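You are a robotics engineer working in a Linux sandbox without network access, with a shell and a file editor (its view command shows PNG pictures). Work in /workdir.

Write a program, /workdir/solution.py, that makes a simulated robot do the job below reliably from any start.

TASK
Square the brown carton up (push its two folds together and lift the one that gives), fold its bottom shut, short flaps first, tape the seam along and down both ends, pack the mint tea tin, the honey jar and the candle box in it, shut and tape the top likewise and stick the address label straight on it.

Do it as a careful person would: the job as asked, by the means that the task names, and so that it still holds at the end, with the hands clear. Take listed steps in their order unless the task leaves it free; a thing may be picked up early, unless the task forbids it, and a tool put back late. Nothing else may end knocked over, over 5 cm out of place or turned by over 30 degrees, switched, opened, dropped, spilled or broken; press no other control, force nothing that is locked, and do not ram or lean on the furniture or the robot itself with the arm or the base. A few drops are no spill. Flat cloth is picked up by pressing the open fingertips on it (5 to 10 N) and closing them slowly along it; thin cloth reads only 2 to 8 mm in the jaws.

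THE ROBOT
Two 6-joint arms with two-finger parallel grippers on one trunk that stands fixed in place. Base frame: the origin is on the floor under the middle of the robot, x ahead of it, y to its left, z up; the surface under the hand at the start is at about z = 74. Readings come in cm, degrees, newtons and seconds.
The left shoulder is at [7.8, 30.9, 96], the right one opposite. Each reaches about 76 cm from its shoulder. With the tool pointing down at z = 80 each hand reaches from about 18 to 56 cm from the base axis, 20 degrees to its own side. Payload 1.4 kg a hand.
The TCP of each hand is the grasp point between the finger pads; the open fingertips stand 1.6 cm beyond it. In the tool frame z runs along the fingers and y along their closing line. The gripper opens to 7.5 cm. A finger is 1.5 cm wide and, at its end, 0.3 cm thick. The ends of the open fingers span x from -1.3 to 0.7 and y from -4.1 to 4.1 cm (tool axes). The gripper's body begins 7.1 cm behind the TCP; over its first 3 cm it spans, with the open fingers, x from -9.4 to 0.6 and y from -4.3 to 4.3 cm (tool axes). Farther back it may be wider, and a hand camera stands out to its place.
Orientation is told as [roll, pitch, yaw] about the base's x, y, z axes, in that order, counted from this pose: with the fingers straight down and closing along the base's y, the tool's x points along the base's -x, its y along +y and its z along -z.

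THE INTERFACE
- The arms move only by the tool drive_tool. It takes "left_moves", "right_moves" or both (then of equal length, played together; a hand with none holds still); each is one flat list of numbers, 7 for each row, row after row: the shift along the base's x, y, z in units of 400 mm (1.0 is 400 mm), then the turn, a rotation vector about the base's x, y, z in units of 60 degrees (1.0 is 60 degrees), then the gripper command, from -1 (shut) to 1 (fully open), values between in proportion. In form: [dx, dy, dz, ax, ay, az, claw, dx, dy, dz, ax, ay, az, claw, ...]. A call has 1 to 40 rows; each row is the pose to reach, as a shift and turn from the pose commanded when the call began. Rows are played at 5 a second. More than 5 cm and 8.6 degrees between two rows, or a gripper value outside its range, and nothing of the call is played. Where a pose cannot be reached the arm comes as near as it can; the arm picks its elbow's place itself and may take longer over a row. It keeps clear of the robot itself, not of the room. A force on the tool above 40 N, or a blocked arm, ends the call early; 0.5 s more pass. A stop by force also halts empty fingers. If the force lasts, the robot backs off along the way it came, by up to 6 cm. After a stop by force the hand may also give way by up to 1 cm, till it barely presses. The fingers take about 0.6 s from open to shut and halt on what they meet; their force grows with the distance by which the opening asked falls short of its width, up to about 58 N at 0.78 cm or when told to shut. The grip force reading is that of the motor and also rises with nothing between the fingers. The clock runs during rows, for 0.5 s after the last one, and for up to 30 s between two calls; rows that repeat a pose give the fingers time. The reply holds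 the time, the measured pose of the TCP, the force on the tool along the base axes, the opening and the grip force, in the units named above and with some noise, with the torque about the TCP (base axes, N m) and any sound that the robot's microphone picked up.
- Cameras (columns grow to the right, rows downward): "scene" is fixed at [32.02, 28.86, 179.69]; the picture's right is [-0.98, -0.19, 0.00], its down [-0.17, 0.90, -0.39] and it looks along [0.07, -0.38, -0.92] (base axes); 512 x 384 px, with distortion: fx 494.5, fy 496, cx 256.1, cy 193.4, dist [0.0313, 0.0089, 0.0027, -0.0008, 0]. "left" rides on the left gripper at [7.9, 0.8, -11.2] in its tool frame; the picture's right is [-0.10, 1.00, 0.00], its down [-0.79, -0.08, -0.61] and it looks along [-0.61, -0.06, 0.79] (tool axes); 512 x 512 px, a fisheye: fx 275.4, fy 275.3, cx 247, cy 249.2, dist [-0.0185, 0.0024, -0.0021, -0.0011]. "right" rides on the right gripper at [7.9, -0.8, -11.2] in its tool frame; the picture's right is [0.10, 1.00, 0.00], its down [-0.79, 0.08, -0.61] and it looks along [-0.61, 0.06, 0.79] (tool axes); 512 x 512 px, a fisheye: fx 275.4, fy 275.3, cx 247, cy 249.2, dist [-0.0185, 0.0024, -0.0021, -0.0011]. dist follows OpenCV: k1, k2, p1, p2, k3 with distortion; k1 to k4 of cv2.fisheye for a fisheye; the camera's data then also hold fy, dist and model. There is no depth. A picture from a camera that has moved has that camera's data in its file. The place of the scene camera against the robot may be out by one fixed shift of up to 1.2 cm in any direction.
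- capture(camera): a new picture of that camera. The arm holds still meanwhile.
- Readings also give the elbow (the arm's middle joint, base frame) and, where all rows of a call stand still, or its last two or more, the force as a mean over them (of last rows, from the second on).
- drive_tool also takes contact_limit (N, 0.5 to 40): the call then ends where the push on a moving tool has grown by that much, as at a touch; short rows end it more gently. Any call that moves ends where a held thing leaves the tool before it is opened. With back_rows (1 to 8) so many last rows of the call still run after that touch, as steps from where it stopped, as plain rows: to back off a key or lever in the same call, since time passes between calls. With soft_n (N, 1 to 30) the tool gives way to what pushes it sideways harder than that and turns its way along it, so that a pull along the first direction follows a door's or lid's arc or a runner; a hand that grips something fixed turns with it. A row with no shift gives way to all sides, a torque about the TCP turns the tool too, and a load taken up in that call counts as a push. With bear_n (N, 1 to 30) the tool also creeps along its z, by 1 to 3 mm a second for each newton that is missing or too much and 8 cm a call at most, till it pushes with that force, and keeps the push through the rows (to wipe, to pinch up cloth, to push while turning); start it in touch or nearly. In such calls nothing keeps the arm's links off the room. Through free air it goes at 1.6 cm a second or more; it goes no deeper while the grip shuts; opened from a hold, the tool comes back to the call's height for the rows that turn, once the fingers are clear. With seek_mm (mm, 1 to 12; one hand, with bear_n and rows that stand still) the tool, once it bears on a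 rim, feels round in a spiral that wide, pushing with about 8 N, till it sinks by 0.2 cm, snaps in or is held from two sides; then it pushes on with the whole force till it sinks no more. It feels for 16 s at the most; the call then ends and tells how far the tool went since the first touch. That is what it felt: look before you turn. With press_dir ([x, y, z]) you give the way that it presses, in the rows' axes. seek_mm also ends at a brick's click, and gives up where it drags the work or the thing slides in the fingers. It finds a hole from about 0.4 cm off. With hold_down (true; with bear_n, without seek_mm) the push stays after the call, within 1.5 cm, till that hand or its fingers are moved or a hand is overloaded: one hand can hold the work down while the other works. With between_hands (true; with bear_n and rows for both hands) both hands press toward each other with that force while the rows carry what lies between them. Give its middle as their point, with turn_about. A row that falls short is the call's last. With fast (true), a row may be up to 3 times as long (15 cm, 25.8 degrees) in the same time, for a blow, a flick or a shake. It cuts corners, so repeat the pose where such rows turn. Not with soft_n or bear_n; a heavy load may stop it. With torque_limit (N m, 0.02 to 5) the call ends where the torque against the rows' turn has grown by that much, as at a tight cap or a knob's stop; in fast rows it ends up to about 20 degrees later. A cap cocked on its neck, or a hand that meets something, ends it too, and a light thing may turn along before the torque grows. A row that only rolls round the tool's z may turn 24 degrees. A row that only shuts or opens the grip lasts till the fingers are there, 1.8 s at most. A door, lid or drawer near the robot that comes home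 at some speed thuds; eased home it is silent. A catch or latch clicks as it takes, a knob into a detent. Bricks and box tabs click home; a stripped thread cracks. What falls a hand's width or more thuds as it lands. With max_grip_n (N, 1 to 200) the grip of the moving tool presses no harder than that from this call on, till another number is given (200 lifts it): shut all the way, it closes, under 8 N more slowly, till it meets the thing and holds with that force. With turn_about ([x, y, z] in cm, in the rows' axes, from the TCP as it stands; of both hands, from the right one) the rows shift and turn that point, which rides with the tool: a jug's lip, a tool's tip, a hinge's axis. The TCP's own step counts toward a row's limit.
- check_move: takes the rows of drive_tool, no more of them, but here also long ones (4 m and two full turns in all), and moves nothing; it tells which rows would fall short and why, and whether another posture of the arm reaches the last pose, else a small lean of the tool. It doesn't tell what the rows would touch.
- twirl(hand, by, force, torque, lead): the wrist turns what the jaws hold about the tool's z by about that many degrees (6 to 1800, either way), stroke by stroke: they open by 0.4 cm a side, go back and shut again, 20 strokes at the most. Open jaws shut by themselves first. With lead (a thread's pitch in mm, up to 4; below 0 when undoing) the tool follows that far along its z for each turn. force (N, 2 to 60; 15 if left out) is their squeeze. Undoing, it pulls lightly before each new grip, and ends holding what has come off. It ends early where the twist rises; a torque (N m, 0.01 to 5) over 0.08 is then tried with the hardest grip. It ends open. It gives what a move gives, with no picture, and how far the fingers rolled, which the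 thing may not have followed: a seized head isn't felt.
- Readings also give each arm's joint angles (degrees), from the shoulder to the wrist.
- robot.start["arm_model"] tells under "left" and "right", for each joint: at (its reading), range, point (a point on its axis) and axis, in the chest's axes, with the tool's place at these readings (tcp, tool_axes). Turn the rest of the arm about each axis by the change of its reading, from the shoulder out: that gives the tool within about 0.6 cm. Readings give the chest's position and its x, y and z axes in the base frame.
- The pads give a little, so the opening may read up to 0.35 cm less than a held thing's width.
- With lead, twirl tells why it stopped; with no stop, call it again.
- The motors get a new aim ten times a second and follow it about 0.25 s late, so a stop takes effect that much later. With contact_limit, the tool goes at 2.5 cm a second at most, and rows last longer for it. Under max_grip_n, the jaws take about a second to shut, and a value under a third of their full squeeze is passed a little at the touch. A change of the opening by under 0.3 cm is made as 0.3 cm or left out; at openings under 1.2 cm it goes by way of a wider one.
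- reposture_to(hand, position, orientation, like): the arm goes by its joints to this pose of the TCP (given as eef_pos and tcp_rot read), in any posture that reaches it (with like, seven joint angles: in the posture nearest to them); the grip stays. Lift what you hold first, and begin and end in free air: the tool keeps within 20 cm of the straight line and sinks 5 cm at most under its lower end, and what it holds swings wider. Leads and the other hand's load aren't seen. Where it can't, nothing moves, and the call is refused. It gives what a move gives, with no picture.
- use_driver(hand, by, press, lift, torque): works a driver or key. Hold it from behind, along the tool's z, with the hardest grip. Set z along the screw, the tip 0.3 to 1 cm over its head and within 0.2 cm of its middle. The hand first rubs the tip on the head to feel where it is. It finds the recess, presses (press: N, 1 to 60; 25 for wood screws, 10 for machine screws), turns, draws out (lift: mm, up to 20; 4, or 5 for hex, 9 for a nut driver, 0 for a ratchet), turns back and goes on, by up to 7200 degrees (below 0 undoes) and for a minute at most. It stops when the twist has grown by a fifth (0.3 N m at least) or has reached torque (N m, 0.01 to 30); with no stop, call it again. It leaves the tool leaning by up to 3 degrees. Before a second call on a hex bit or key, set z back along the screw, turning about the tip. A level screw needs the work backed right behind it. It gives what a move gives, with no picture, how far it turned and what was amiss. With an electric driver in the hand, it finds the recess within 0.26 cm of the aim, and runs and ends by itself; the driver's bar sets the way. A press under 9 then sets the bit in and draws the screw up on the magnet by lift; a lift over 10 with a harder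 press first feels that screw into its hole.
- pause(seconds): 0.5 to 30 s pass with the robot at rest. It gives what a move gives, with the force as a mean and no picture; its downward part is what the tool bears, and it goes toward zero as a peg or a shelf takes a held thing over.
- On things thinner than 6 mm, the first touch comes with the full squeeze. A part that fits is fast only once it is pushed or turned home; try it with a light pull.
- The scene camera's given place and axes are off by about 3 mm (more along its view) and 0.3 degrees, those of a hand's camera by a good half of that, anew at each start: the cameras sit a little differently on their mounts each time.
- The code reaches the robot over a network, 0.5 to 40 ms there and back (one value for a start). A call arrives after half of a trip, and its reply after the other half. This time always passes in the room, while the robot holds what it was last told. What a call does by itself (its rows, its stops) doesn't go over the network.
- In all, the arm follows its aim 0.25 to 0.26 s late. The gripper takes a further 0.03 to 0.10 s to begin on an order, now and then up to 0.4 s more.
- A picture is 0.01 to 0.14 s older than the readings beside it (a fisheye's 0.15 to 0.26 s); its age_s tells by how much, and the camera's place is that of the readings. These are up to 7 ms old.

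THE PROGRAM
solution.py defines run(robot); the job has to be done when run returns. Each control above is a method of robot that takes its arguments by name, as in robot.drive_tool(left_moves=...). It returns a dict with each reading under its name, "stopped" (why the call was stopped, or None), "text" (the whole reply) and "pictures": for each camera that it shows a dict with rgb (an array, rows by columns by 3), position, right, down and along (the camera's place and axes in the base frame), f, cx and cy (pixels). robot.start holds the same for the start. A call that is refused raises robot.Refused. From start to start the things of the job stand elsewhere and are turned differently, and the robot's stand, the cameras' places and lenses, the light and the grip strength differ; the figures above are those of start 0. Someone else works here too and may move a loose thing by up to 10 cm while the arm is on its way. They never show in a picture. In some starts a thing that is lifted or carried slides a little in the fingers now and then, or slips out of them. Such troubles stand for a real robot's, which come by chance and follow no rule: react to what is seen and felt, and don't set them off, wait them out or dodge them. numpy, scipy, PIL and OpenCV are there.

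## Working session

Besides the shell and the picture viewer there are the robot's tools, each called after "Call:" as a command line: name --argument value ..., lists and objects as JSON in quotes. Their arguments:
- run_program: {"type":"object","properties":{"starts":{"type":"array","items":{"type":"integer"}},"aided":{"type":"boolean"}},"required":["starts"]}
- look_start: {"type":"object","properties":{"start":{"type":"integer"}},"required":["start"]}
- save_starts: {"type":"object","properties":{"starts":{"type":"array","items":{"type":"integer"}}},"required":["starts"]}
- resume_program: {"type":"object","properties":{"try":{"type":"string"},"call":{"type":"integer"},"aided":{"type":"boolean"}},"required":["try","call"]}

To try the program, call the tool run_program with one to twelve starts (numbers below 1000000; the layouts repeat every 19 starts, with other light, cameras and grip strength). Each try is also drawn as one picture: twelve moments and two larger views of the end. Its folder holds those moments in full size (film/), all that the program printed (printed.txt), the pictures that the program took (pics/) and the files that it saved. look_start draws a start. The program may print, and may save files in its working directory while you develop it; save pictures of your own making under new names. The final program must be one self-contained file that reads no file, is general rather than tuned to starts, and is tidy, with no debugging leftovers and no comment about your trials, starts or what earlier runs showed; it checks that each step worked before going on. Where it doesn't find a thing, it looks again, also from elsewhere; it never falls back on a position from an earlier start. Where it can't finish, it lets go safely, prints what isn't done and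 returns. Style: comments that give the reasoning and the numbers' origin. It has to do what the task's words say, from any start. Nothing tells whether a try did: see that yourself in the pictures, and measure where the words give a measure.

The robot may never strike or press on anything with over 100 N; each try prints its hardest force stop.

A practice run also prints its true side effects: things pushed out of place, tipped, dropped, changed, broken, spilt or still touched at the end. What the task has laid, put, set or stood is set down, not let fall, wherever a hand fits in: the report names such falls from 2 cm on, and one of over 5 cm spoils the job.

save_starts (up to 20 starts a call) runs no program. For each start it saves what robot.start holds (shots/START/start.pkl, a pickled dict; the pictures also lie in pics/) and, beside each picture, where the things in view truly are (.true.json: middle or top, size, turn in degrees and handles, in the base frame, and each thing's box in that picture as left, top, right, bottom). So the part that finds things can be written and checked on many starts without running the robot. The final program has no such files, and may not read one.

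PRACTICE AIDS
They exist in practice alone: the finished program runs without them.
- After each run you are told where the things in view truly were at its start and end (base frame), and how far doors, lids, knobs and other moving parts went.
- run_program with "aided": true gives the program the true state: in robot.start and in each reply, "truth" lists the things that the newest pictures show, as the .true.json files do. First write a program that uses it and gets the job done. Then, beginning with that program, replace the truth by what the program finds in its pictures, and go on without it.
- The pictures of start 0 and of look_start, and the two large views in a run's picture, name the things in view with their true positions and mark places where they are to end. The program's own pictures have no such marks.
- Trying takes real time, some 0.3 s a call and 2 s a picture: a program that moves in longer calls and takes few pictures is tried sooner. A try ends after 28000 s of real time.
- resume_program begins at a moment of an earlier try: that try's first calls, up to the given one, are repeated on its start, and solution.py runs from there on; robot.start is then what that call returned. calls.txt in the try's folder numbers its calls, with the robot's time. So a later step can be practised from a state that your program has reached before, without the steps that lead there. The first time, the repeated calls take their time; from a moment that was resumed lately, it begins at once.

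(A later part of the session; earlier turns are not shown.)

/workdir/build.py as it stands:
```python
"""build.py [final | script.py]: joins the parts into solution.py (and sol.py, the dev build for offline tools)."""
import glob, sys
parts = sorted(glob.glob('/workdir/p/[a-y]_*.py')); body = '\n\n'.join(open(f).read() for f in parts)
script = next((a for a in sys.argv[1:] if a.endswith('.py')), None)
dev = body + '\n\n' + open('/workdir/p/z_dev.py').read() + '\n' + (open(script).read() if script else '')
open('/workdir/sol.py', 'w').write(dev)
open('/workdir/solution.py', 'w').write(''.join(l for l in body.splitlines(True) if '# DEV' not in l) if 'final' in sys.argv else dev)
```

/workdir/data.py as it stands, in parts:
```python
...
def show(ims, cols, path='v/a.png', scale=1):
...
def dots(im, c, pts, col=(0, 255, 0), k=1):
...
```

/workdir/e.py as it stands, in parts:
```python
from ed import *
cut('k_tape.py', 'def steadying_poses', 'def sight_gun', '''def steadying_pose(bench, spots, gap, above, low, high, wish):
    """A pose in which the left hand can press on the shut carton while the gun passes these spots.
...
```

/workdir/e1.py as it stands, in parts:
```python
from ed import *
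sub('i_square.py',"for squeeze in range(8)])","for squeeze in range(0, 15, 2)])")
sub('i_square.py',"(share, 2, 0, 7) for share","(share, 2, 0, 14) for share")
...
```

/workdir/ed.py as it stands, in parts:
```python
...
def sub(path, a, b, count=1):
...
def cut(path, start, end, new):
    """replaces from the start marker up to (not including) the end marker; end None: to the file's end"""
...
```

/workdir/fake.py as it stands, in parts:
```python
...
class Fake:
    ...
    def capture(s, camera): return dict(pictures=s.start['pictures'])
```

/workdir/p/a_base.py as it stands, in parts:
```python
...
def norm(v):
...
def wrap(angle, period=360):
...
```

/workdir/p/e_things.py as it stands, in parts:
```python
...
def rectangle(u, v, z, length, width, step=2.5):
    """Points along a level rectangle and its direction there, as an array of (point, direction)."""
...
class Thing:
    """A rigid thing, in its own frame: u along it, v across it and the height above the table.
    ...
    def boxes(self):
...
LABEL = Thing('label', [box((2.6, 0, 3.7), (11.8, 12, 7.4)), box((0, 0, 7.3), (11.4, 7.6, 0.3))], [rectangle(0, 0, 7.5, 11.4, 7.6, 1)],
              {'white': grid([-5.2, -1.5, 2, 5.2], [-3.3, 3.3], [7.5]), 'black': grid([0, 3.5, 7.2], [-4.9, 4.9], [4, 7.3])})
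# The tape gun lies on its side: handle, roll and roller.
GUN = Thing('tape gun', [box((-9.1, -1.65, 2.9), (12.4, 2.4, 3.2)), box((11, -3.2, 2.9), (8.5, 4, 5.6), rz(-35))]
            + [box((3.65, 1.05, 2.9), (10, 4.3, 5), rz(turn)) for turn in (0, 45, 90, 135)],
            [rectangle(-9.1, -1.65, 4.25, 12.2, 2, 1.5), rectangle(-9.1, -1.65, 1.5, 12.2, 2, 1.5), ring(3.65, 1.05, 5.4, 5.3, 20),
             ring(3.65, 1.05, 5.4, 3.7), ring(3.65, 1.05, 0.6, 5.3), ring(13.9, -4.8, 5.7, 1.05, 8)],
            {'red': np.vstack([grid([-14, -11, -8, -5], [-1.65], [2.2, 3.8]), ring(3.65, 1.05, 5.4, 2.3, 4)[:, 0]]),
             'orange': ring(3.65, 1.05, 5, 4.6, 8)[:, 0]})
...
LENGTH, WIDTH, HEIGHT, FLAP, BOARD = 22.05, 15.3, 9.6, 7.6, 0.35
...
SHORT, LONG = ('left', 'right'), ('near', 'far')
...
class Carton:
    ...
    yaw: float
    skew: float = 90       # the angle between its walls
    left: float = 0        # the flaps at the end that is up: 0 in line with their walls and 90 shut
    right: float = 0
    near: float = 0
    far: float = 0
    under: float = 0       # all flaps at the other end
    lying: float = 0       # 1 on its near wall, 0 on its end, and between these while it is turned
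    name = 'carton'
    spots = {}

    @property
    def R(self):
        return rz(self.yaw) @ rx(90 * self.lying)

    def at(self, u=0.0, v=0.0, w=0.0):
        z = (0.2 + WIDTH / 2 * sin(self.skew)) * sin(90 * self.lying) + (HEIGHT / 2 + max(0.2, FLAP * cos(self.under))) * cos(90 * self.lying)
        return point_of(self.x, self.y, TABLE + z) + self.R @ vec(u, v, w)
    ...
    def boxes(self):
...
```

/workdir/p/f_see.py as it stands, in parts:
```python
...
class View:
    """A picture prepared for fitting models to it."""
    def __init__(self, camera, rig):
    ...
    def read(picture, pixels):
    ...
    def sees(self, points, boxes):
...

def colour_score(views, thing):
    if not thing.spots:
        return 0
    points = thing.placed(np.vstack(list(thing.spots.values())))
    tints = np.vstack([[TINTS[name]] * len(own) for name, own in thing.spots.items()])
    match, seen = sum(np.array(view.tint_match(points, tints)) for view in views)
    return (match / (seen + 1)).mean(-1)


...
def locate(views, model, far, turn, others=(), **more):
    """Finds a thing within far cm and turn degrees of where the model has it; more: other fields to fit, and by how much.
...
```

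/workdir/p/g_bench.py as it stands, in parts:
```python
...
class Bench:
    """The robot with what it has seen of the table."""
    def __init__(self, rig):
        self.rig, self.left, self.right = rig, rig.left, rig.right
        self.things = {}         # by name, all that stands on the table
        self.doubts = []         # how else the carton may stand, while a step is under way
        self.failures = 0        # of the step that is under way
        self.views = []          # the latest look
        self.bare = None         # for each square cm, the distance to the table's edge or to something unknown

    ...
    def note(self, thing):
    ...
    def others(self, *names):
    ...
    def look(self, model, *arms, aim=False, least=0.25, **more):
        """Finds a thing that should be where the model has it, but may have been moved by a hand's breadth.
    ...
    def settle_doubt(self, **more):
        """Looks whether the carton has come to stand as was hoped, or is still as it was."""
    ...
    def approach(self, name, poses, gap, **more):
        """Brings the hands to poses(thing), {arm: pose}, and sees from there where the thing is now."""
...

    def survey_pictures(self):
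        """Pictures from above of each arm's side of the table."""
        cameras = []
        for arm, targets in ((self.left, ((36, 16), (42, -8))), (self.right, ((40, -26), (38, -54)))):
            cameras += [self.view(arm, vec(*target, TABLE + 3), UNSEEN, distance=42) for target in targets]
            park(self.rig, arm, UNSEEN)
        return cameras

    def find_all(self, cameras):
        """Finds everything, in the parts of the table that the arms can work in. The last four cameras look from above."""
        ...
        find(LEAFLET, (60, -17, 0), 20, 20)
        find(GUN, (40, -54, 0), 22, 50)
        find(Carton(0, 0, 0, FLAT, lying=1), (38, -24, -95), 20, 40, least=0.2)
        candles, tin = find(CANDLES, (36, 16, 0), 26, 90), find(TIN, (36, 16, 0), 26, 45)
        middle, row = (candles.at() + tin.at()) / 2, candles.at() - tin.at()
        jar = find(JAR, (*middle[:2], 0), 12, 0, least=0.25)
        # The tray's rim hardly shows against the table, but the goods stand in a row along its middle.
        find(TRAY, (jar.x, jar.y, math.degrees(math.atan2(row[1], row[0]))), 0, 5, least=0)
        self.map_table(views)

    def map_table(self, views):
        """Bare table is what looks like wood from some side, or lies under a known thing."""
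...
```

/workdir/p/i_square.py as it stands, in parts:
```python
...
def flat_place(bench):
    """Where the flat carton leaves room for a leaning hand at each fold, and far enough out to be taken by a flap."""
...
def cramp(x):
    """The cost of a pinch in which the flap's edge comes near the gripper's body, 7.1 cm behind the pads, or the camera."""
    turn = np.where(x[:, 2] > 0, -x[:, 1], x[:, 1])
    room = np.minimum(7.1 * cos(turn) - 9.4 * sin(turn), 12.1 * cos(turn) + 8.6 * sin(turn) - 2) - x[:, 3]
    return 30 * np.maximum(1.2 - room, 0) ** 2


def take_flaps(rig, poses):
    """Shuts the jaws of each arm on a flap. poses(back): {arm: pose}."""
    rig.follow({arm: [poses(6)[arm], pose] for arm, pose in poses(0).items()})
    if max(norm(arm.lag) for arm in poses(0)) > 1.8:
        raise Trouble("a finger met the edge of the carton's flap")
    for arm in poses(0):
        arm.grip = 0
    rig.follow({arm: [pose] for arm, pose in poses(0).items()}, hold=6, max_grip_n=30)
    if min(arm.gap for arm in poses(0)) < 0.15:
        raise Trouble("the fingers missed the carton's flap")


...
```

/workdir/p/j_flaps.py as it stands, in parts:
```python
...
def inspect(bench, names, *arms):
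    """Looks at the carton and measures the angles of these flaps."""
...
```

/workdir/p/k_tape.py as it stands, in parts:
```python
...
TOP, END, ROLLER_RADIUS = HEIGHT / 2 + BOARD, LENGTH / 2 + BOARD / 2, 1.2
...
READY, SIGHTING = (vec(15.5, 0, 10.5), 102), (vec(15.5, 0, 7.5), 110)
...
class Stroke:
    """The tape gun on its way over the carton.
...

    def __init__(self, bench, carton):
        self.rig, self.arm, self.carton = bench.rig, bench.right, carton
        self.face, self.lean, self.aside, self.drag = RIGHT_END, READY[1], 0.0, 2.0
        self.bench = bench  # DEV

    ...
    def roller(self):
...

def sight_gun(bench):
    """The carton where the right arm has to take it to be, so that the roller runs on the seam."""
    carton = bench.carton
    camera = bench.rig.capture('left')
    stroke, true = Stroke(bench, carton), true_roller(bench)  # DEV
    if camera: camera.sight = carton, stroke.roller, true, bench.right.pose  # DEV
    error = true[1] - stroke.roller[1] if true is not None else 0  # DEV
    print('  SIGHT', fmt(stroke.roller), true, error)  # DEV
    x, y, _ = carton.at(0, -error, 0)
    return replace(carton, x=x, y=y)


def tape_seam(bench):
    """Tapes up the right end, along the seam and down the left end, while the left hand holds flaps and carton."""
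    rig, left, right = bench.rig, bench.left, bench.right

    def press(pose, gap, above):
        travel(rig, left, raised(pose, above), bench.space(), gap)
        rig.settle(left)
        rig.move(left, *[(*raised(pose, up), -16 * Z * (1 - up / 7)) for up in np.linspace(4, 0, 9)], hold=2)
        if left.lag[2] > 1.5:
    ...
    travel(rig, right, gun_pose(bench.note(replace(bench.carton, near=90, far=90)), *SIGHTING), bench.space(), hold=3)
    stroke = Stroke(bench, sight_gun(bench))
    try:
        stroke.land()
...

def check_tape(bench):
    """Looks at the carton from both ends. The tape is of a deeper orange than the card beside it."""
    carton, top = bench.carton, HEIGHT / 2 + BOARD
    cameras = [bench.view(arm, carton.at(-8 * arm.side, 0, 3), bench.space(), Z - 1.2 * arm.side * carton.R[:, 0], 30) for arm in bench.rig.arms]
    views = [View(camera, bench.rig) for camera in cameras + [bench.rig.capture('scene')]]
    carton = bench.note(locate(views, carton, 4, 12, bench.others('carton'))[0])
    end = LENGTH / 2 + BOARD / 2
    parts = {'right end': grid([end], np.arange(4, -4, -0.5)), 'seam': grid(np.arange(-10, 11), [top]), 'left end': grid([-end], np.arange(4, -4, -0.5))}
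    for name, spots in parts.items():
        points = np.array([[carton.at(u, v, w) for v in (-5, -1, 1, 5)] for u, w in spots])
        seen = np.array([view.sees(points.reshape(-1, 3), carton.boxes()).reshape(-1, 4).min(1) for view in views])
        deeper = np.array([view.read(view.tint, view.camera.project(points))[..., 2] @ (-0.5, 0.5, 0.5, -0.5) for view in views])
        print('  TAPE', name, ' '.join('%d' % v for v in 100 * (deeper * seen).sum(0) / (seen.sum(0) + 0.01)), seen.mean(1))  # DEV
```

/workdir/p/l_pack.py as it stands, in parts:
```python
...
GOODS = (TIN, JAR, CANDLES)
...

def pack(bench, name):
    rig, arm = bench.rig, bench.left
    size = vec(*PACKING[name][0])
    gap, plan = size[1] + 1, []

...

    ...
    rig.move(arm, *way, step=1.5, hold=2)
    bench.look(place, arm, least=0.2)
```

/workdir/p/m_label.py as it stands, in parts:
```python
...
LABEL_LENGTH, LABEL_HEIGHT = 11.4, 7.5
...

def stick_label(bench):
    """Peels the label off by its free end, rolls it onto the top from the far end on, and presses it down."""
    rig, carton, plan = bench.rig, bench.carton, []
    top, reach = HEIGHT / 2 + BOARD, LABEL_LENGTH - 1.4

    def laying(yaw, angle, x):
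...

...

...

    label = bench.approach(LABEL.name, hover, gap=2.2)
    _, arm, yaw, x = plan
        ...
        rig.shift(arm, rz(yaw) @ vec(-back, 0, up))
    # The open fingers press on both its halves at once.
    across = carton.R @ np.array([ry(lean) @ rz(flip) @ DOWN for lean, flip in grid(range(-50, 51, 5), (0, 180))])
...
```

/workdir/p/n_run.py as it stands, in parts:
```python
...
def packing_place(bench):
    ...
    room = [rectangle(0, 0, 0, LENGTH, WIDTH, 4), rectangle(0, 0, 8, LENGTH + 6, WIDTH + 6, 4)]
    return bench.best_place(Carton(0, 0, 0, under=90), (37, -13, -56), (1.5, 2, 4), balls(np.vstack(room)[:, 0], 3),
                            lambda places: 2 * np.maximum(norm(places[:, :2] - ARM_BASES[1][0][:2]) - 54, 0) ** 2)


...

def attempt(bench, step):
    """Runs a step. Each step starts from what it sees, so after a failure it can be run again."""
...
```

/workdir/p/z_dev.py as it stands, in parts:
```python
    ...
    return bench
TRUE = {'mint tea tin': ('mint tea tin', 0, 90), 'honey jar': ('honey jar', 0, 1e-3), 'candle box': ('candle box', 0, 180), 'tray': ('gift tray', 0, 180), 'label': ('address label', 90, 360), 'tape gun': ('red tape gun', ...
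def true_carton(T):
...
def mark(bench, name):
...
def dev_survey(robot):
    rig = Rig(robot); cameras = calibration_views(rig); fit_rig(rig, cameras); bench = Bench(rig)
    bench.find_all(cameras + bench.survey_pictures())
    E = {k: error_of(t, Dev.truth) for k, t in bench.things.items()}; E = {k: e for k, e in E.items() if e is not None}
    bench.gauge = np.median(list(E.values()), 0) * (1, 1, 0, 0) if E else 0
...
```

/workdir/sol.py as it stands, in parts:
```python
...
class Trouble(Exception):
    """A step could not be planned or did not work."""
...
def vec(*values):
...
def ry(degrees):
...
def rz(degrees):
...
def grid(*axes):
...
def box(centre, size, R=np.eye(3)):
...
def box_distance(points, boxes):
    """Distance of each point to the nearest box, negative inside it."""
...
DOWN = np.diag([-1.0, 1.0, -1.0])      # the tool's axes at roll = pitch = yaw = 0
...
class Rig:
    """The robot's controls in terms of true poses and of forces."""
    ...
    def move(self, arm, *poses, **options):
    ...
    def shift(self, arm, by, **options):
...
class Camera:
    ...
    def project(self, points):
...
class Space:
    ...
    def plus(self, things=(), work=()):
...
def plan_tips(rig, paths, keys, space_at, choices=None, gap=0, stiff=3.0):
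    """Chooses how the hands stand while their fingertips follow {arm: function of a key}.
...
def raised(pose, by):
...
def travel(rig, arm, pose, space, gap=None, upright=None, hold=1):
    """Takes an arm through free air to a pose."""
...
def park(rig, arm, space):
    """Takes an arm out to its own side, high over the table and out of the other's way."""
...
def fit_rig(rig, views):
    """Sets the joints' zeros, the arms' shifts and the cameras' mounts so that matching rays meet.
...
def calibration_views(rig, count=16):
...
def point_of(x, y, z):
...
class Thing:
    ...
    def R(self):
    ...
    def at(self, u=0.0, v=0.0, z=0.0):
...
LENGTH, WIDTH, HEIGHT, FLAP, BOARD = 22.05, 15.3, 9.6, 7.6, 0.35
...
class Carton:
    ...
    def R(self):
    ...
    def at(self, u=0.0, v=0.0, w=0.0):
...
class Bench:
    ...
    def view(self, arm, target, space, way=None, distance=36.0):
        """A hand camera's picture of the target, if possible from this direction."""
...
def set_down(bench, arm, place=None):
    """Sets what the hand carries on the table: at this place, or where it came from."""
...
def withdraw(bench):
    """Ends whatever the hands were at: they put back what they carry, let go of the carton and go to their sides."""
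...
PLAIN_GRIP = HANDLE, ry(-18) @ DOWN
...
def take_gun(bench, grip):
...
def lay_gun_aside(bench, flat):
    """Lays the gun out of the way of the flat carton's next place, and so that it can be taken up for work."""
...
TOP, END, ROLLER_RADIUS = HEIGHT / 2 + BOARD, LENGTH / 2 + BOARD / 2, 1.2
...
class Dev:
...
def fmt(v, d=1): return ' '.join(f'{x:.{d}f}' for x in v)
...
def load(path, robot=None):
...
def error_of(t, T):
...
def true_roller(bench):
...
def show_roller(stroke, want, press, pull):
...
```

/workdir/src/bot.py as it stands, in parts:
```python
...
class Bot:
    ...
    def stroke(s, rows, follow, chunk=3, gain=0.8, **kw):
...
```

```bash
cd /workdir && python3 - <<'E'
from ed import *
cut('i_square.py','''    turn = np.where(x[:, 2] > 0''','''def take_flaps''','''    R = ry(x[:, 1]) @ rz(180 * (x[:, 2] > 0)) @ DOWN
    points = point_of(x[:, 0], 0, -x[:, 3]) + np.array([R @ vec(-9.4, 0, -7.1), R @ vec(-4.5, 0, -7.1), R @ vec(8.6, 0, -12.1)])
    room = box_distance(points, [box((0, 0, -FLAP), (LENGTH, LENGTH, 2 * FLAP))]).T - (0, 0, 2)
    return 30 * np.maximum(1.2 - room.min(1), 0) ** 2


''')
E
python3 build.py s1.py && python3 - <<'E'
from data import *
S=load('sight102.pkl'); ims=[]
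for c in S:
    carton, bel, true, pose = c.sight
    im=cv2.resize(c.rgb,None,fx=2,fy=2,interpolation=cv2.INTER_CUBIC)
    dots(im,c,np.array([carton.at(u,v,TOP) for u in range(-4,12,3) for v in (-7.8,0,7.8)]),k=2)
    dots(im,c,np.array([carton.at(*(bel+(0,v,0))) for v in (-2.4,0,2.4)]),(255,0,255),k=2)
    ims.append(im[40:640,240:760]); print(carton.under, fmt(bel), fmt(true), fmt((c.p-carton.at())@carton.R))
show(ims,3)
E
```

```text
0 15.6 -0.2 7.0 15.8 -0.5 6.9 -22.0 0.8 11.8
0 15.7 0.1 6.7 15.7 1.7 6.7 -21.5 0.8 11.7
0 15.2 -0.6 6.9 15.0 0.3 6.4 -21.4 0.8 11.2
0 15.7 -0.2 7.3 15.5 0.2 7.2 -22.6 0.1 11.7
0 15.6 -0.2 6.9 15.9 0.3 6.8 -21.6 0.7 11.5
```

View /workdir/v/a.png

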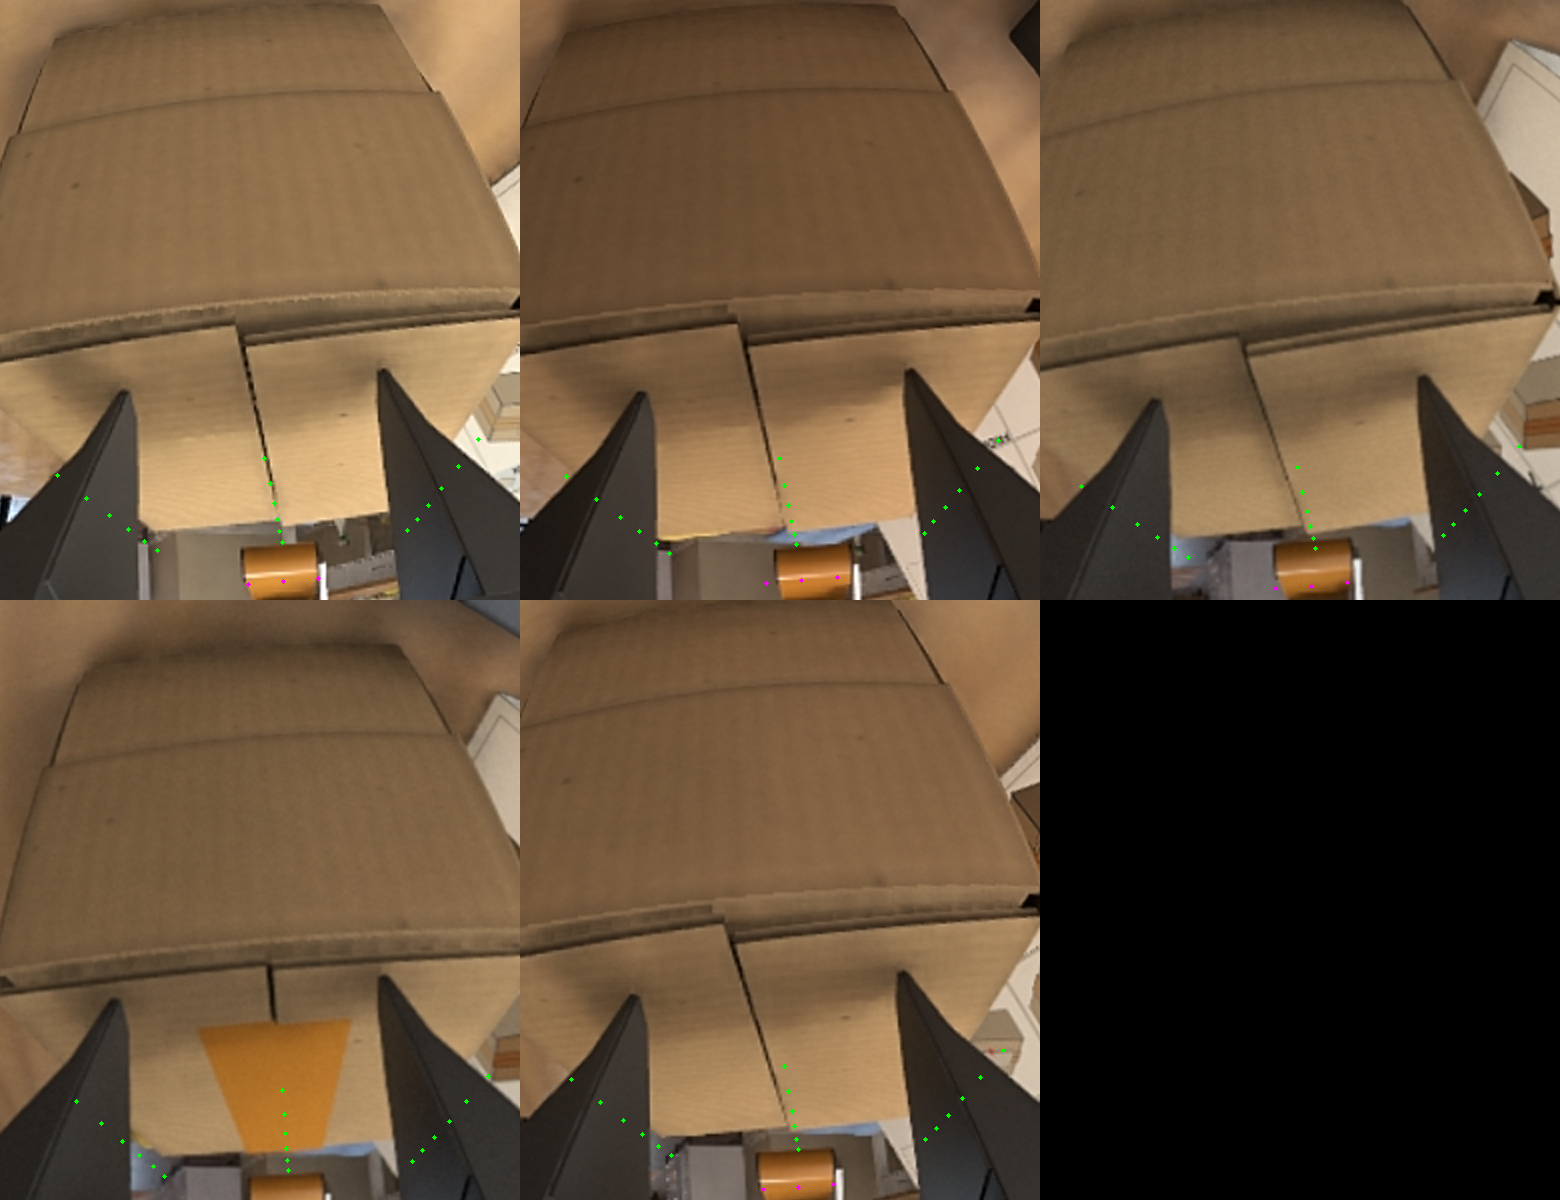

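```bash
cd /workdir && python3 - <<'E'
from ed import *
cut('k_tape.py','def sight_gun(bench):','def tape_seam(bench):','''def sight_gun(view, carton, felt):
    """The carton where the right arm has to take it to be, so that the roller runs on the seam.

    The view looks along the seam at the roller. felt: the roller's place by the arm's readings, which may be 2 cm out.
    """
    def tints(u, v, w):
        return view.read(view.tint, view.camera.project(carton.at() + point_of(u, v, w) @ carton.R.T))

    def tape(tints_beside):
        """How much deeper in colour than both its sides a band of the tape's width, 4.8 cm, is."""
        return np.min([(tints_beside(2 * side) - tints_beside(2.8 * side)) @ (0, 1, 1) for side in (-1, 1)], 0)

    lines, u = grid(np.arange(-2, 2, 0.05), np.arange(-0.14, 0.14, 0.005)), np.arange(-10, 4, 0.5)
    v = lines[:, :1] + lines[:, 1:] * (u + 6)
    crack = (np.minimum(tints(u, v - 0.3, TOP), tints(u, v + 0.3, TOP)) - tints(u, v, TOP))[..., 0]
    offset, slope = peak(lines, np.clip(np.maximum(crack, tape(lambda off: tints(u, v + off, TOP))), 0, 0.4).mean(1))
    spots = grid(np.arange(-4.5, 4.5, 0.1), np.arange(4, 9, 0.25))
    found = tape(lambda off: tints(felt[0], spots[:, :1] + off, spots[:, 1:] + np.linspace(-1, 1, 7))).mean(1)
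    print('  SIGHT seam %.1f %.1f roller' % (offset, np.degrees(slope)), peak(spots, found), '%.2f' % found.max())  # DEV
    if found.max() < 0.4:
        raise Trouble("the tape gun's roller is not to be seen")
    beside = peak(spots, found)[0] - offset - slope * (felt[0] + 6)
    x, y, _ = carton.at(0, felt[1] - beside - slope * felt[0])
    return replace(carton, x=x, y=y, yaw=carton.yaw + math.degrees(slope))


''')
sub('k_tape.py','''    stroke = Stroke(bench, sight_gun(bench))
''','''    stroke = Stroke(bench)
    stroke.carton = sight_gun(View(rig.capture('left'), rig), bench.carton, stroke.roller)
    Dev.pics[-1].sight = bench.carton, Stroke(bench).roller, true_roller(bench), right.pose; show_roller(stroke, SIGHTING[0], 0, 0)  # DEV
''')
sub('k_tape.py','''    def __init__(self, bench, carton):
        self.rig, self.arm, self.carton = bench.rig, bench.right, carton''','''    def __init__(self, bench):
        self.rig, self.arm, self.carton = bench.rig, bench.right, bench.carton''')
sub('k_tape.py','RIGHT_END, READY[1], 0.0, 2.0','RIGHT_END, READY[1], 0.0, 1.2')
sub('f_see.py','def colour_score(','''def peak(candidates, scores):
    """The middle of the candidates that score nearly best."""
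    return candidates[scores >= scores.max() - 0.05 * np.ptp(scores)].mean(0)


def colour_score(''')
E
python3 build.py s1.py && python3 - <<'E'
from data import *
S=load('sight102.pkl'); rig=load('runs/102_start2/state_tape.pkl')[0].rig
for c in S:
    carton, bel, true, pose = c.sight
    n=sight_gun(View(c,rig),carton,bel)
    print('  roller in new frame %.2f true %.2f'%(((carton.at(*bel)-n.at())@n.R)[1], true[1]), 'yaw err before', fmt(error_of(carton,c.truth)), 'after', fmt(error_of(n,c.truth)))
E
cat fake.py | head -60; cat t2.py
```

```text
  SIGHT seam 0.1 0.3 roller [-0.3  6.7] 0.60
  roller in new frame -0.43 true -0.46 yaw err before -0.0 0.1 0.0 -0.1 after 0.1 0.1 0.0 0.2
  SIGHT seam -0.3 -0.2 roller [1.  7.2] 0.69
  roller in new frame 1.35 true 1.69 yaw err before 0.3 0.1 0.0 0.5 after -0.7 -0.5 0.0 0.2
  SIGHT seam -0.5 1.0 roller [-0.3  6. ] 0.72
  roller in new frame -0.15 true 0.33 yaw err before -0.4 0.3 0.0 0.1 after -1.0 0.1 0.0 1.1
  SIGHT seam -0.1 -0.3 roller [-0.3  7.1] 0.63
  roller in new frame -0.09 true 0.19 yaw err before -0.7 0.2 0.0 0.8 after -0.7 0.2 0.0 0.5
  SIGHT seam -0.5 1.4 roller [-0.3  6.8] 0.58
  roller in new frame -0.28 true 0.27 yaw err before 0.9 -0.3 0.0 -1.1 after 0.6 -0.5 0.0 0.3
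"""A robot that simply obeys."""
import pickle, numpy as np, sol
from sol import *
class Fake:
    class Refused(Exception): pass
    def __init__(s, n):
        s.start = pickle.load(open(f'/workdir/shots/{n}/start.pkl', 'rb')); s.last = {k: v for k, v in s.start.items() if k != 'pictures'}; s.rows = 0
        s.cmd = {h: Arm(h, s.last).reading for h in ('left', 'right')}
    def drive_tool(s, **k):
        r = s.last = dict(s.last, text='clock', stopped=None)
        for h, side in (('left', 1), ('right', -1)):
            if h + '_moves' in k:
                m = vec(*k[h + '_moves'][-7:]); p, R = s.cmd[h]; s.cmd[h] = p, R = p + m[:3] * 40, turned(m[3:6] * 60) @ R; n = len(k[h + '_moves']) // 7
                r[h + '_eef_pos'], r[h + '_tcp_rot'], r[h + '_joint angles'], r[h + '_finger_gap'] = list(p), list(Rotation.from_matrix(R @ DOWN.T).as_euler('xyz', degrees=True)), list(np.insert(inverse(side, p, R), 2, 0)), round((m[6] + 1) * 3.75, 2)
        s.rows += n + 2.5
        return r
    def check_move(s, **k): return {'text': ''}
    def capture(s, camera): return dict(pictures=s.start['pictures'])
from dry import *
import copy, re, traceback
sol.check_tape = lambda b: None; sol.flaps_text = lambda: ''; sol.flap_angle = lambda v, c, n, a, b: (getattr(c, n), 1); Obey.pause = lambda s, **k: None
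ims = []; V = '-v' in sys.argv; last = next((a for a in sys.argv[1:] if a in STEPS), 'label')
for n in [int(a) for a in sys.argv[1:] if a.isdigit()]:
    b = bench_of(n); t0 = time.process_time(); b0 = copy.copy(b); b0.things = dict(b.things); shown = []; out = io.StringIO()
    def mk(b, k):
        print('MARK', k, '%.0f' % (time.process_time() - t0))
        if k in ('open', 'square', 'spread'): shown.append(([b.things['tape gun'], b.carton], {'open': (255, 0, 0), 'square': (0, 0, 255), 'spread': (0, 140, 0)}[k]))
    sol.mark = mk
    with contextlib.redirect_stdout(out):
        try: dev_steps(b, 'aside', last)
        except Trouble as e: print('!!', e, [f.name for f in traceback.extract_tb(e.__traceback__)][2:])
    L = out.getvalue().splitlines()
    if V: print('\n'.join(l for l in L if 'FLAPS' not in l and 'roller' not in l))
    else:
        s = ''; cur = {}
        for l in L:
            if l.startswith('  tips'): w = l.split(); cur[w[1]] = w[3]
            elif l.startswith('  place'): s += ' @' + ','.join(x.split('.')[0] for x in l.split()[-5:-2]) + '(%.0f)' % float(l.split()[-1])
            elif re.search(r' (hand|pack|label) .*\] ', l): s += ' ' + l.split()[-1]
            elif l.startswith('MARK'): s += (' ' + '/'.join(cur.values()) if cur else '') + ' ' + l.split()[1][:4] + '|'; cur = {}
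            elif l.strip().startswith('!!'): s += ' ' + l
        print(n, '%.0fs' % (time.process_time() - t0), s, flush=True)
    ims.append(plan_view(b0, shown, 2))
show(ims, 4)
```

```bash
cd /workdir && cat build.py && sed -n 1,40p p/a_base.py && grep -n "UNSEEN" p/*.py && sed -n '/^def calibration_views/,/^def /p' p/d_calib.py && cat dry.py
```

```text
"""build.py [final | script.py]: joins the parts into solution.py (and sol.py, the dev build for offline tools)."""
import glob, sys
parts = sorted(glob.glob('/workdir/p/[a-y]_*.py')); body = '\n\n'.join(open(f).read() for f in parts)
script = next((a for a in sys.argv[1:] if a.endswith('.py')), None)
dev = body + '\n\n' + open('/workdir/p/z_dev.py').read() + '\n' + (open(script).read() if script else '')
open('/workdir/sol.py', 'w').write(dev)
open('/workdir/solution.py', 'w').write(''.join(l for l in body.splitlines(True) if '# DEV' not in l) if 'final' in sys.argv else dev)
"""Makes up a flat carton, packs three goods in it, tapes it shut and labels it.

The arms' readings are off by up to some centimetres, so the program first calibrates both arms from their cameras.
After that every step goes the same way: look, plan the hands' postures against a box model of the room, move,
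and look again to see whether it worked. Lengths are in cm, angles in degrees, forces in N.
"""
import math
from contextlib import suppress
from dataclasses import dataclass, replace

import cv2
import numpy as np
from scipy.spatial.transform import Rotation, Slerp


class Trouble(Exception):
    """A step could not be planned or did not work."""


class Stopped(Trouble):
    """The robot ended a move early."""


class Unreachable(Stopped):
    """The robot says that a move would fall short, so it has not been begun."""


# ---------------------------------------------------------------- geometry

X, Y, Z = np.eye(3)
TABLE = 74.0
RANDOM = np.random.default_rng(0)      # shared by all searches, so that a second attempt finds other postures


def vec(*values):
    return np.array(values, float)


def norm(v):
    return np.linalg.norm(v, axis=-1)
p/d_calib.py:4:UNSEEN = Space(BODY + [box((60, 0, TABLE), (90, 200, 16)), box((62, -17, 87.3), (1, 66, 32.8), ry(36))])
p/d_calib.py:14:    left = list(q[clearance(arm, q, 0, UNSEEN) > 4.5][:count])
p/d_calib.py:84:        park(rig, arm, UNSEEN)
p/d_calib.py:89:            travel(rig, arm, arm.pose_at(q), UNSEEN, hold=3)
p/d_calib.py:91:        park(rig, arm, UNSEEN)
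p/g_bench.py:123:            cameras += [self.view(arm, vec(*target, TABLE + 3), UNSEEN, distance=42) for target in targets]
p/g_bench.py:124:            park(self.rig, arm, UNSEEN)
def calibration_views(rig, count=16):
    for arm in rig.arms:
        park(rig, arm, UNSEEN)
    views = [rig.capture('scene')]
    for arm in rig.arms:
        for q in calibration_postures(arm, count):
            # Three rows at rest, because a hand camera's picture is up to a quarter of a second old.
            travel(rig, arm, arm.pose_at(q), UNSEEN, hold=3)
            views.append(rig.capture(arm.name))
        park(rig, arm, UNSEEN)
    return views
"""dry runs: a robot that obeys and eyes that see what is expected"""
from plot import *
import sol, io, contextlib
from fake import Fake
class Obey(Fake):
    def __init__(s, rig):
        s.start = {}; s.rows = 0; s.cmd = {a.name: a.command for a in rig.arms}; s.last = {}; s.rig = rig
        for a in rig.arms:
            s.last.update({a.name + '_force': [0, 0, 0], a.name + '_finger_gap': a.gap})
    def drive_tool(s, **k):
        for a in s.rig.arms: k.setdefault(a.name + '_moves', [0] * 6 + [a.grip / 3.75 - 1])
        r = Fake.drive_tool(s, **k)
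        for a in s.rig.arms:
            if a.grip == 0: r[a.name + '_finger_gap'] = s.width(a, k)
        return r
    def width(s, a, k):
        if 'max_grip_n' in k: s.__dict__[a.name] = {200: 2.17, 30: 0.3, 20: 4.8, 15: 0.05}[k['max_grip_n']]
        elif a.gap > 2.5 and not len(a.held): s.__dict__[a.name] = 0
        return s.__dict__.get(a.name, 0)
def look(self, model, *arms, aim=False, **k):
    if aim:
        for a in arms: self.view(a, model.at(), self.space(model.name).plus(model.boxes()), Z + 0.5 * Y * a.side)
    self.doubts = []; return self.note(model)
Bench.look = look; Rig.capture = lambda s, n: None; Rig.settle = lambda s, a: None; Rig.drive = sol._drive; Arm.lead = lambda s, q, h, p: 0 * q
def bench_of(n):
    b = load(f'cal/bench{n}.pkl'); b.rig.robot = Obey(b.rig); b.views = []; b.doubts = []; b.failures = 0; b.left.cargo = b.right.cargo = None
    j, c, t = b.things['honey jar'], b.things['candle box'], b.things['mint tea tin']; b.note(replace(TRAY, x=j.x, y=j.y, yaw=math.degrees(math.atan2(c.y - t.y, c.x - t.x))))
    return b
```

```bash
cd /workdir && python3 - <<'E'
from ed import *
sub('e_things.py',"    name = 'carton'\n","    taped: bool = False    # whether the end that is up is taped shut\n    name = 'carton'\n")
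sub('e_things.py',"# The tape gun lies","STUCK_LABEL = Thing('label on the carton', [], [rectangle(0, 0, 0, 11.4, 7.6, 1)], {'white': LABEL.spots['white'] * (1, 1, 0)})\n# The tape gun lies")
sub('g_bench.py','''    def survey_pictures(self):
        """Pictures from above of each arm's side of the table."""''','''    def survey_pictures(self, way):
        """Pictures of each arm's side of the table, from this direction."""''')
sub('g_bench.py','UNSEEN, distance=42)','UNSEEN, way, 42)')
sub('g_bench.py',"        self.doubts = []         # how else","        self.homes = {}          # the same as it was first seen\n        self.doubts = []         # how else")
sub('g_bench.py',"        self.map_table(views)\n","        self.map_table(views)\n        self.homes = dict(self.things)\n")
s=open('p/k_tape.py').read()
s=s[:s.index('def check_tape(')]+'''def check_tape(bench):
    """Looks at the carton from both ends. The tape is of a deeper orange than the card beside it: by 0.11 or more."""
    carton = bench.carton
    cameras = [bench.view(arm, carton.at(-8 * arm.side, 0, 3), bench.space(), Z - 1.2 * arm.side * carton.R[:, 0], 30) for arm in bench.rig.arms]
    views = [View(camera, bench.rig) for camera in cameras + [bench.rig.capture('scene')]]
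    carton = bench.note(locate(views, carton, 6, 20, bench.others('carton'))[0])
    parts = {'right end': grid([END], [4, 3.5, 3, 2.5]), 'seam': grid(np.arange(-10, 11), [TOP]), 'left end': grid([-END], [4, 3.5, 3, 2.5])}
    parts.update({'R': grid([END], np.arange(4, -4, -0.5)), 'L': grid([-END], np.arange(4, -4, -0.5))}); parts = dict(sorted(parts.items()))  # DEV
    for name, spots in parts.items():
        points = np.array([[carton.at(u, v, w) for v in (-5, -1, 1, 5)] for u, w in spots])
        seen = np.array([view.sees(points.reshape(-1, 3), carton.boxes()).reshape(-1, 4).min(1) for view in views])
        deeper = np.array([view.read(view.tint, view.camera.project(points))[..., 2] @ (-0.5, 0.5, 0.5, -0.5) for view in views])
        print('  TAPE', name, ' '.join('%d' % v for v in 100 * (deeper * seen).max(0)), seen.mean(1))  # DEV
        if len(name) == 1: continue  # DEV
        if ((deeper * seen).max(0) > 0.07).mean() < 0.9:
            raise Trouble(f"the carton's {name} is not taped")
    bench.note(replace(carton, taped=True))
'''
open('p/k_tape.py','w').write(s)
sub('l_pack.py','''def pack(bench, name):
    rig, arm = bench.rig, bench.left
''','''def packed(bench, name):
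    u, v, _ = (bench.things[name].at() - bench.carton.at()) @ bench.carton.R
    return abs(u) < LENGTH / 2 and abs(v) < WIDTH / 2


def pack(bench, name):
    if packed(bench, name):
        return
    rig, arm = bench.rig, bench.left
''')
sub('l_pack.py','''    bench.look(place, arm, least=0.2)
''','''    bench.look(place, arm, least=0.2)
    if not packed(bench, name):
        raise Trouble(f'the {name} is not in the carton')
''')
sub('m_label.py','''def stick_label(bench):
    """Peels the label off by its free end, rolls it onto the top from the far end on, and presses it down."""
    rig, carton, plan = bench.rig, bench.carton, []
    top, reach = HEIGHT / 2 + BOARD, LABEL_LENGTH - 1.4
''','''def lay_label(bench):
    """Peels the label off by its free end, and rolls it onto the top from the far end on."""
    rig, carton, plan, reach = bench.rig, bench.look(bench.carton, *bench.rig.arms, aim=True), [], LABEL_LENGTH - 1.4
''')
sub('m_label.py',', top)',', TOP)',0)
sub('m_label.py','''    label = bench.approach(LABEL.name''','''    for arm in rig.arms:
        park(rig, arm, bench.space())
    label = bench.approach(LABEL.name''')
s=open('p/m_label.py').read()
s=s[:s.index('    # The open fingers press on both')]+'''    x, y, z = carton.at(0, -2.8, TOP)
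    bench.note(replace(STUCK_LABEL, x=x, y=y, z=z, yaw=yaw))


def press_label(bench):
    """Presses the label down from the end that was laid first; the open fingers bear on both its halves at once."""
    rig, arm, carton = bench.rig, bench.left, bench.carton
    park(rig, bench.right, bench.space())
    label = bench.look(bench.things[STUCK_LABEL.name], arm, aim=True)
    across = carton.R @ np.array([ry(lean) @ rz(flip) @ DOWN for lean, flip in grid(range(-50, 51, 5), (0, 180))])
    space, spots = bench.space('carton').plus(work=carton.boxes()), np.linspace(4.4, -4.4, 5)
    pose = plan_tips(rig, {arm: label.at}, spots[::4], lambda *_: space, {arm: lambda _: across}, 3.5)[arm]
    travel(rig, arm, raised(pose(spots[0]), 3), bench.space(), gap=3.5)
    for u in spots:
        rig.move(arm, raised(pose(u), 1.5), pose(u), *[(*pose(u), -Z * push) for push in (5, 10, 10, 10, 10, 3)], raised(pose(u), 1.5))
    rig.shift(arm, 4 * Z)
    label = bench.look(label, arm, aim=True)
    u, v, _ = (label.at() - carton.at()) @ carton.R
    if abs(wrap(label.yaw - carton.yaw, 180)) > 8 or abs(u) > 5 or abs(v) > 4.2:
        raise Trouble('the label does not lie straight on the top')
'''
open('p/m_label.py','w').write(s)
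s=open('p/n_run.py').read()
s=s[:s.index('def attempt(')]+'''def put_gun_back(bench):
    home = bench.homes[GUN.name]
    take_gun(bench, PLAIN_GRIP)
    gun = set_down(bench, bench.right, home)
    if norm(gun.at() - home.at()) > 3 or abs(gun.yaw - home.yaw) > 15:
        raise Trouble('the tape gun has not come to its place')


STEPS = {'make room beside the carton': lambda bench: lay_gun_aside(bench, flat_place(bench)),
         'open the carton': open_carton,
         'square it up': square_up,
         'fold its bottom': fold_bottom,
         'tape its bottom': tape_seam,
         'turn it over': turn_over,
         'spread its top flaps': open_top,
         **{f'pack the {good.name}': partial(pack, name=good.name) for good in GOODS},
         'fold the top': fold_top,
         'tape the top': tape_seam,
         'lay the label on': lay_label,
         'press the label down': press_label}


def survey(robot):
    """Calibrates the arms and finds all things. If one is missing, it looks again from other sides."""
    rig = Rig(robot)
    cameras = calibration_views(rig)
    fit_rig(rig, cameras)
    for way in (Z, Z - 0.4 * X, Z + 0.4 * Y):
        bench = Bench(rig)
        try:
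            cameras += bench.survey_pictures(way)
            bench.find_all(cameras)
            return bench
        except Trouble as trouble:
            print('  !! SURVEY', trouble)  # DEV
            last = trouble
    raise last


def attempt(bench, step):
    """Runs a step. Each step starts from what it sees, so after a failure it can be run again."""
    for bench.failures in range(5):
        try:
            if bench.failures:
                withdraw(bench)
            if bench.doubts:
                bench.settle_doubt(skew=8)
            if bench.failures and not bench.carton.lying and not bench.carton.taped:
                inspect(bench, LONG + SHORT, *bench.rig.arms)
            return step(bench)
        except Trouble as trouble:
            print('  !! RETRY', trouble, [f.name for f in traceback.extract_tb(trouble.__traceback__)][1:])  # DEV
            last = trouble
    with suppress(Trouble):
        withdraw(bench)
    raise last


def run(robot):
    try:
        bench = survey(robot)
    except Trouble as trouble:
        print(f'Nothing is done: {trouble}.')
        return
    # The gun goes back even if the parcel could not be finished.
    for steps in STEPS, {'put the tape gun back': put_gun_back}:
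        for number, step in enumerate(steps.values()):
            try:
                attempt(bench, step)
            except Trouble as trouble:
                print(f'Not done: {", ".join(list(steps)[number:])}. Reason: {trouble}.')
                break
    with suppress(Trouble):
        withdraw(bench)
'''
open('p/n_run.py','w').write(s)
sub('a_base.py','from dataclasses import dataclass, replace\n','from dataclasses import dataclass, replace\nfrom functools import partial\n')
sub('z_dev.py','''    rig = Rig(robot); cameras = calibration_views(rig); fit_rig(rig, cameras); bench = Bench(rig)
    bench.find_all(cameras + bench.survey_pictures())
''','''    bench = survey(robot)
''')
sub('z_dev.py',"    return bench\nTRUE","    if not hasattr(bench, 'homes'): bench.homes = {'tape gun': bench.gun0}\n    return bench\nTRUE")
sub('z_dev.py',"'label': ('address label', 90, 360),","'label': ('address label', 90, 360), 'label on the carton': ('address label', 90, 180),")
E
cat > s1.py <<'E'
DSTEPS = dict(zip('aside open square bottom tape over spread tin jar candles top tape2 label press back'.split(), [*STEPS.values(), put_gun_back]))
def dev_steps(bench, first, last='back'):
    names = list(DSTEPS)
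    for k in names[names.index(first):names.index(last) + 1]: attempt(bench, DSTEPS[k]); mark(bench, k)
    if last == 'back': withdraw(bench)
def dev_main(robot):
    bench = dev_survey(robot); mark(bench, 'survey'); dev_steps(bench, 'aside')
E
sed -i "s/if a in STEPS), 'label')/if a in DSTEPS), 'back')/; s/^sol.check_tape = lambda b: None;/sol.check_tape = lambda b: b.note(replace(b.carton, taped=True)); sol.View = lambda *a: None; sol.sight_gun = lambda v, c, f: c; Dev.pics.append(Dev);/" t2.py
sed -i "s/^    return b$/    b.homes = dict(b.things); return b/" dry.py
cat dd.sh; python3 build.py s1.py; (python3 t2.py 0 1 2 > a.txt 2>&1 &  python3 t2.py 18 9 8 > b.txt 2>&1; wait); cat a.txt b.txt | cut -c1-900
```

```text
#!/bin/bash
# dd.sh "A starts" "B starts": dry runs on two cores
(OMP_NUM_THREADS=1 timeout 570 python3 t2.py $1 > a.txt 2>&1 & OMP_NUM_THREADS=1 timeout 570 python3 t2.py $2 > b.txt 2>&1; wait); cat a.txt b.txt | sed -E "s/^([0-9]+) [0-9]+s.*${3:-open}\|/\1/; s/(!! RETRY[^!]*).*/\1/" | cut -c1-260
0 64s  @40,-30,-89(2) @42,-63,18(2) asid| @41,-30,-89(2) 12/2 open| @38,-21,-56(0) 12 8 6 9 4 squa| @38,-20,-56(0) 4 2/2 bott| 0 0 tape| 0 @36,-16,-54(11) 3 over| 3 12 3 12 1/1 spre| 1 tin| 8 jar| 91 cand| @38,-16,-55(6) 3 0 3 0   !! RETRY the right arm cannot reach [ 48. -32.  88.] ['fold_top', 'fold_shut', 'fold_short_top_flaps', 'push_flaps', 'bring', 'travel'] @38,-16,-55(6)   !! RETRY the right arm cannot reach [ 48. -32.  88.] ['fold_top', 'fold_shut', 'fold_short_top_flaps', 'push_flaps', 'bring', 'travel'] @38,-16,-55(6)   !! RETRY the right arm cannot reach [ 48. -32.  88.] ['fold_top', 'fold_shut', 'fold_short_top_flaps', 'push_flaps', 'bring', 'travel'] @38,-16,-55(6)   !! RETRY the right arm cannot reach [ 48. -32.  88.] ['fold_top', 'fold_shut',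 'fold_short_top_flaps', 'push_flaps', 'bring', 'travel'] @38,-16,-55(6)   !! RETRY the right arm cannot reach [ 48. -32.  88.] ['fo
1 44s  @39,-28,-90(1) @41,-65,21(5) asid| @38,-28,-90(1) 36/8 open| @37,-19,-60(3) 16 7 3 9 2 squa| @37,-19,-60(3) 4 2/2 bott| 0 1 tape| 0 @36,-13,-55(0) 6 over| 3 30 3 34 1/1 spre| 1 tin| 2 jar| 33 cand| @37,-14,-59(18) 2/4 top| 0 4 tape| 9 2004 labe| 1 pres| back|
2 46s  @39,-25,-92(2) @44,-60,32(4) asid| @39,-25,-91(2) 14/15 open| @38,-20,-55(9) 13 8 2 8 1 squa| @38,-20,-53(9) 4 2/2 bott| 0 0 tape| 0 @36,-13,-55(0) 3 over| 3 33 4 26 1/0 spre| 37 tin| 4 jar| 10 cand| @38,-17,-56(4) 4 0 4 0 2/2 top| 0 1 tape| 3 1535 labe| 1 pres| back|
18 45s  @41,-22,-85(0) @37,-61,12(1) asid| @41,-21,-85(0) 13/8 open| @38,-24,-59(4) 13 15 3 17 2 squa| @38,-24,-59(4) 12 3/2 bott| 0 1 tape| 0 @37,-13,-55(0) 2 over| 3 41 3 42 1/1 spre| 1 tin| 3 jar| 11 cand| @40,-14,-57(10) 4 0 4 0 2/2 top| 0 86 tape| 3 2004 labe| 1 pres| back|
9 46s  @37,-26,-92(0) @34,-63,8(0) asid| @37,-26,-91(0) 17/11 open| @36,-24,-59(14) 17 9 5 10 3 squa| @36,-23,-59(15) 6 2/2 bott| 0 0 tape| 0 @36,-13,-56(0) 4 over| 3 33 3 32 1/1 spre| 34 tin| 3 jar| 7 cand| @37,-15,-59(56) 3 0 3 0 2/2 top| 0 22 tape| 11 2022 labe| 1 pres| back|
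8 45s  @38,-29,-91(1) @42,-63,26(12) asid| @38,-29,-90(1) 21/9 open| @35,-23,-57(4) 14 11 1 9 1 squa| @35,-23,-57(4) 6 2/2 bott| 0 0 tape| 0 @35,-15,-55(3) 4 over| 4 32 4 35 2/1 spre| 1 tin| 11 jar| 53 cand| @39,-16,-55(0) 4 0 5 0 2/2 top| 0 1 tape| 16 2011 labe| 1 pres| back|
```

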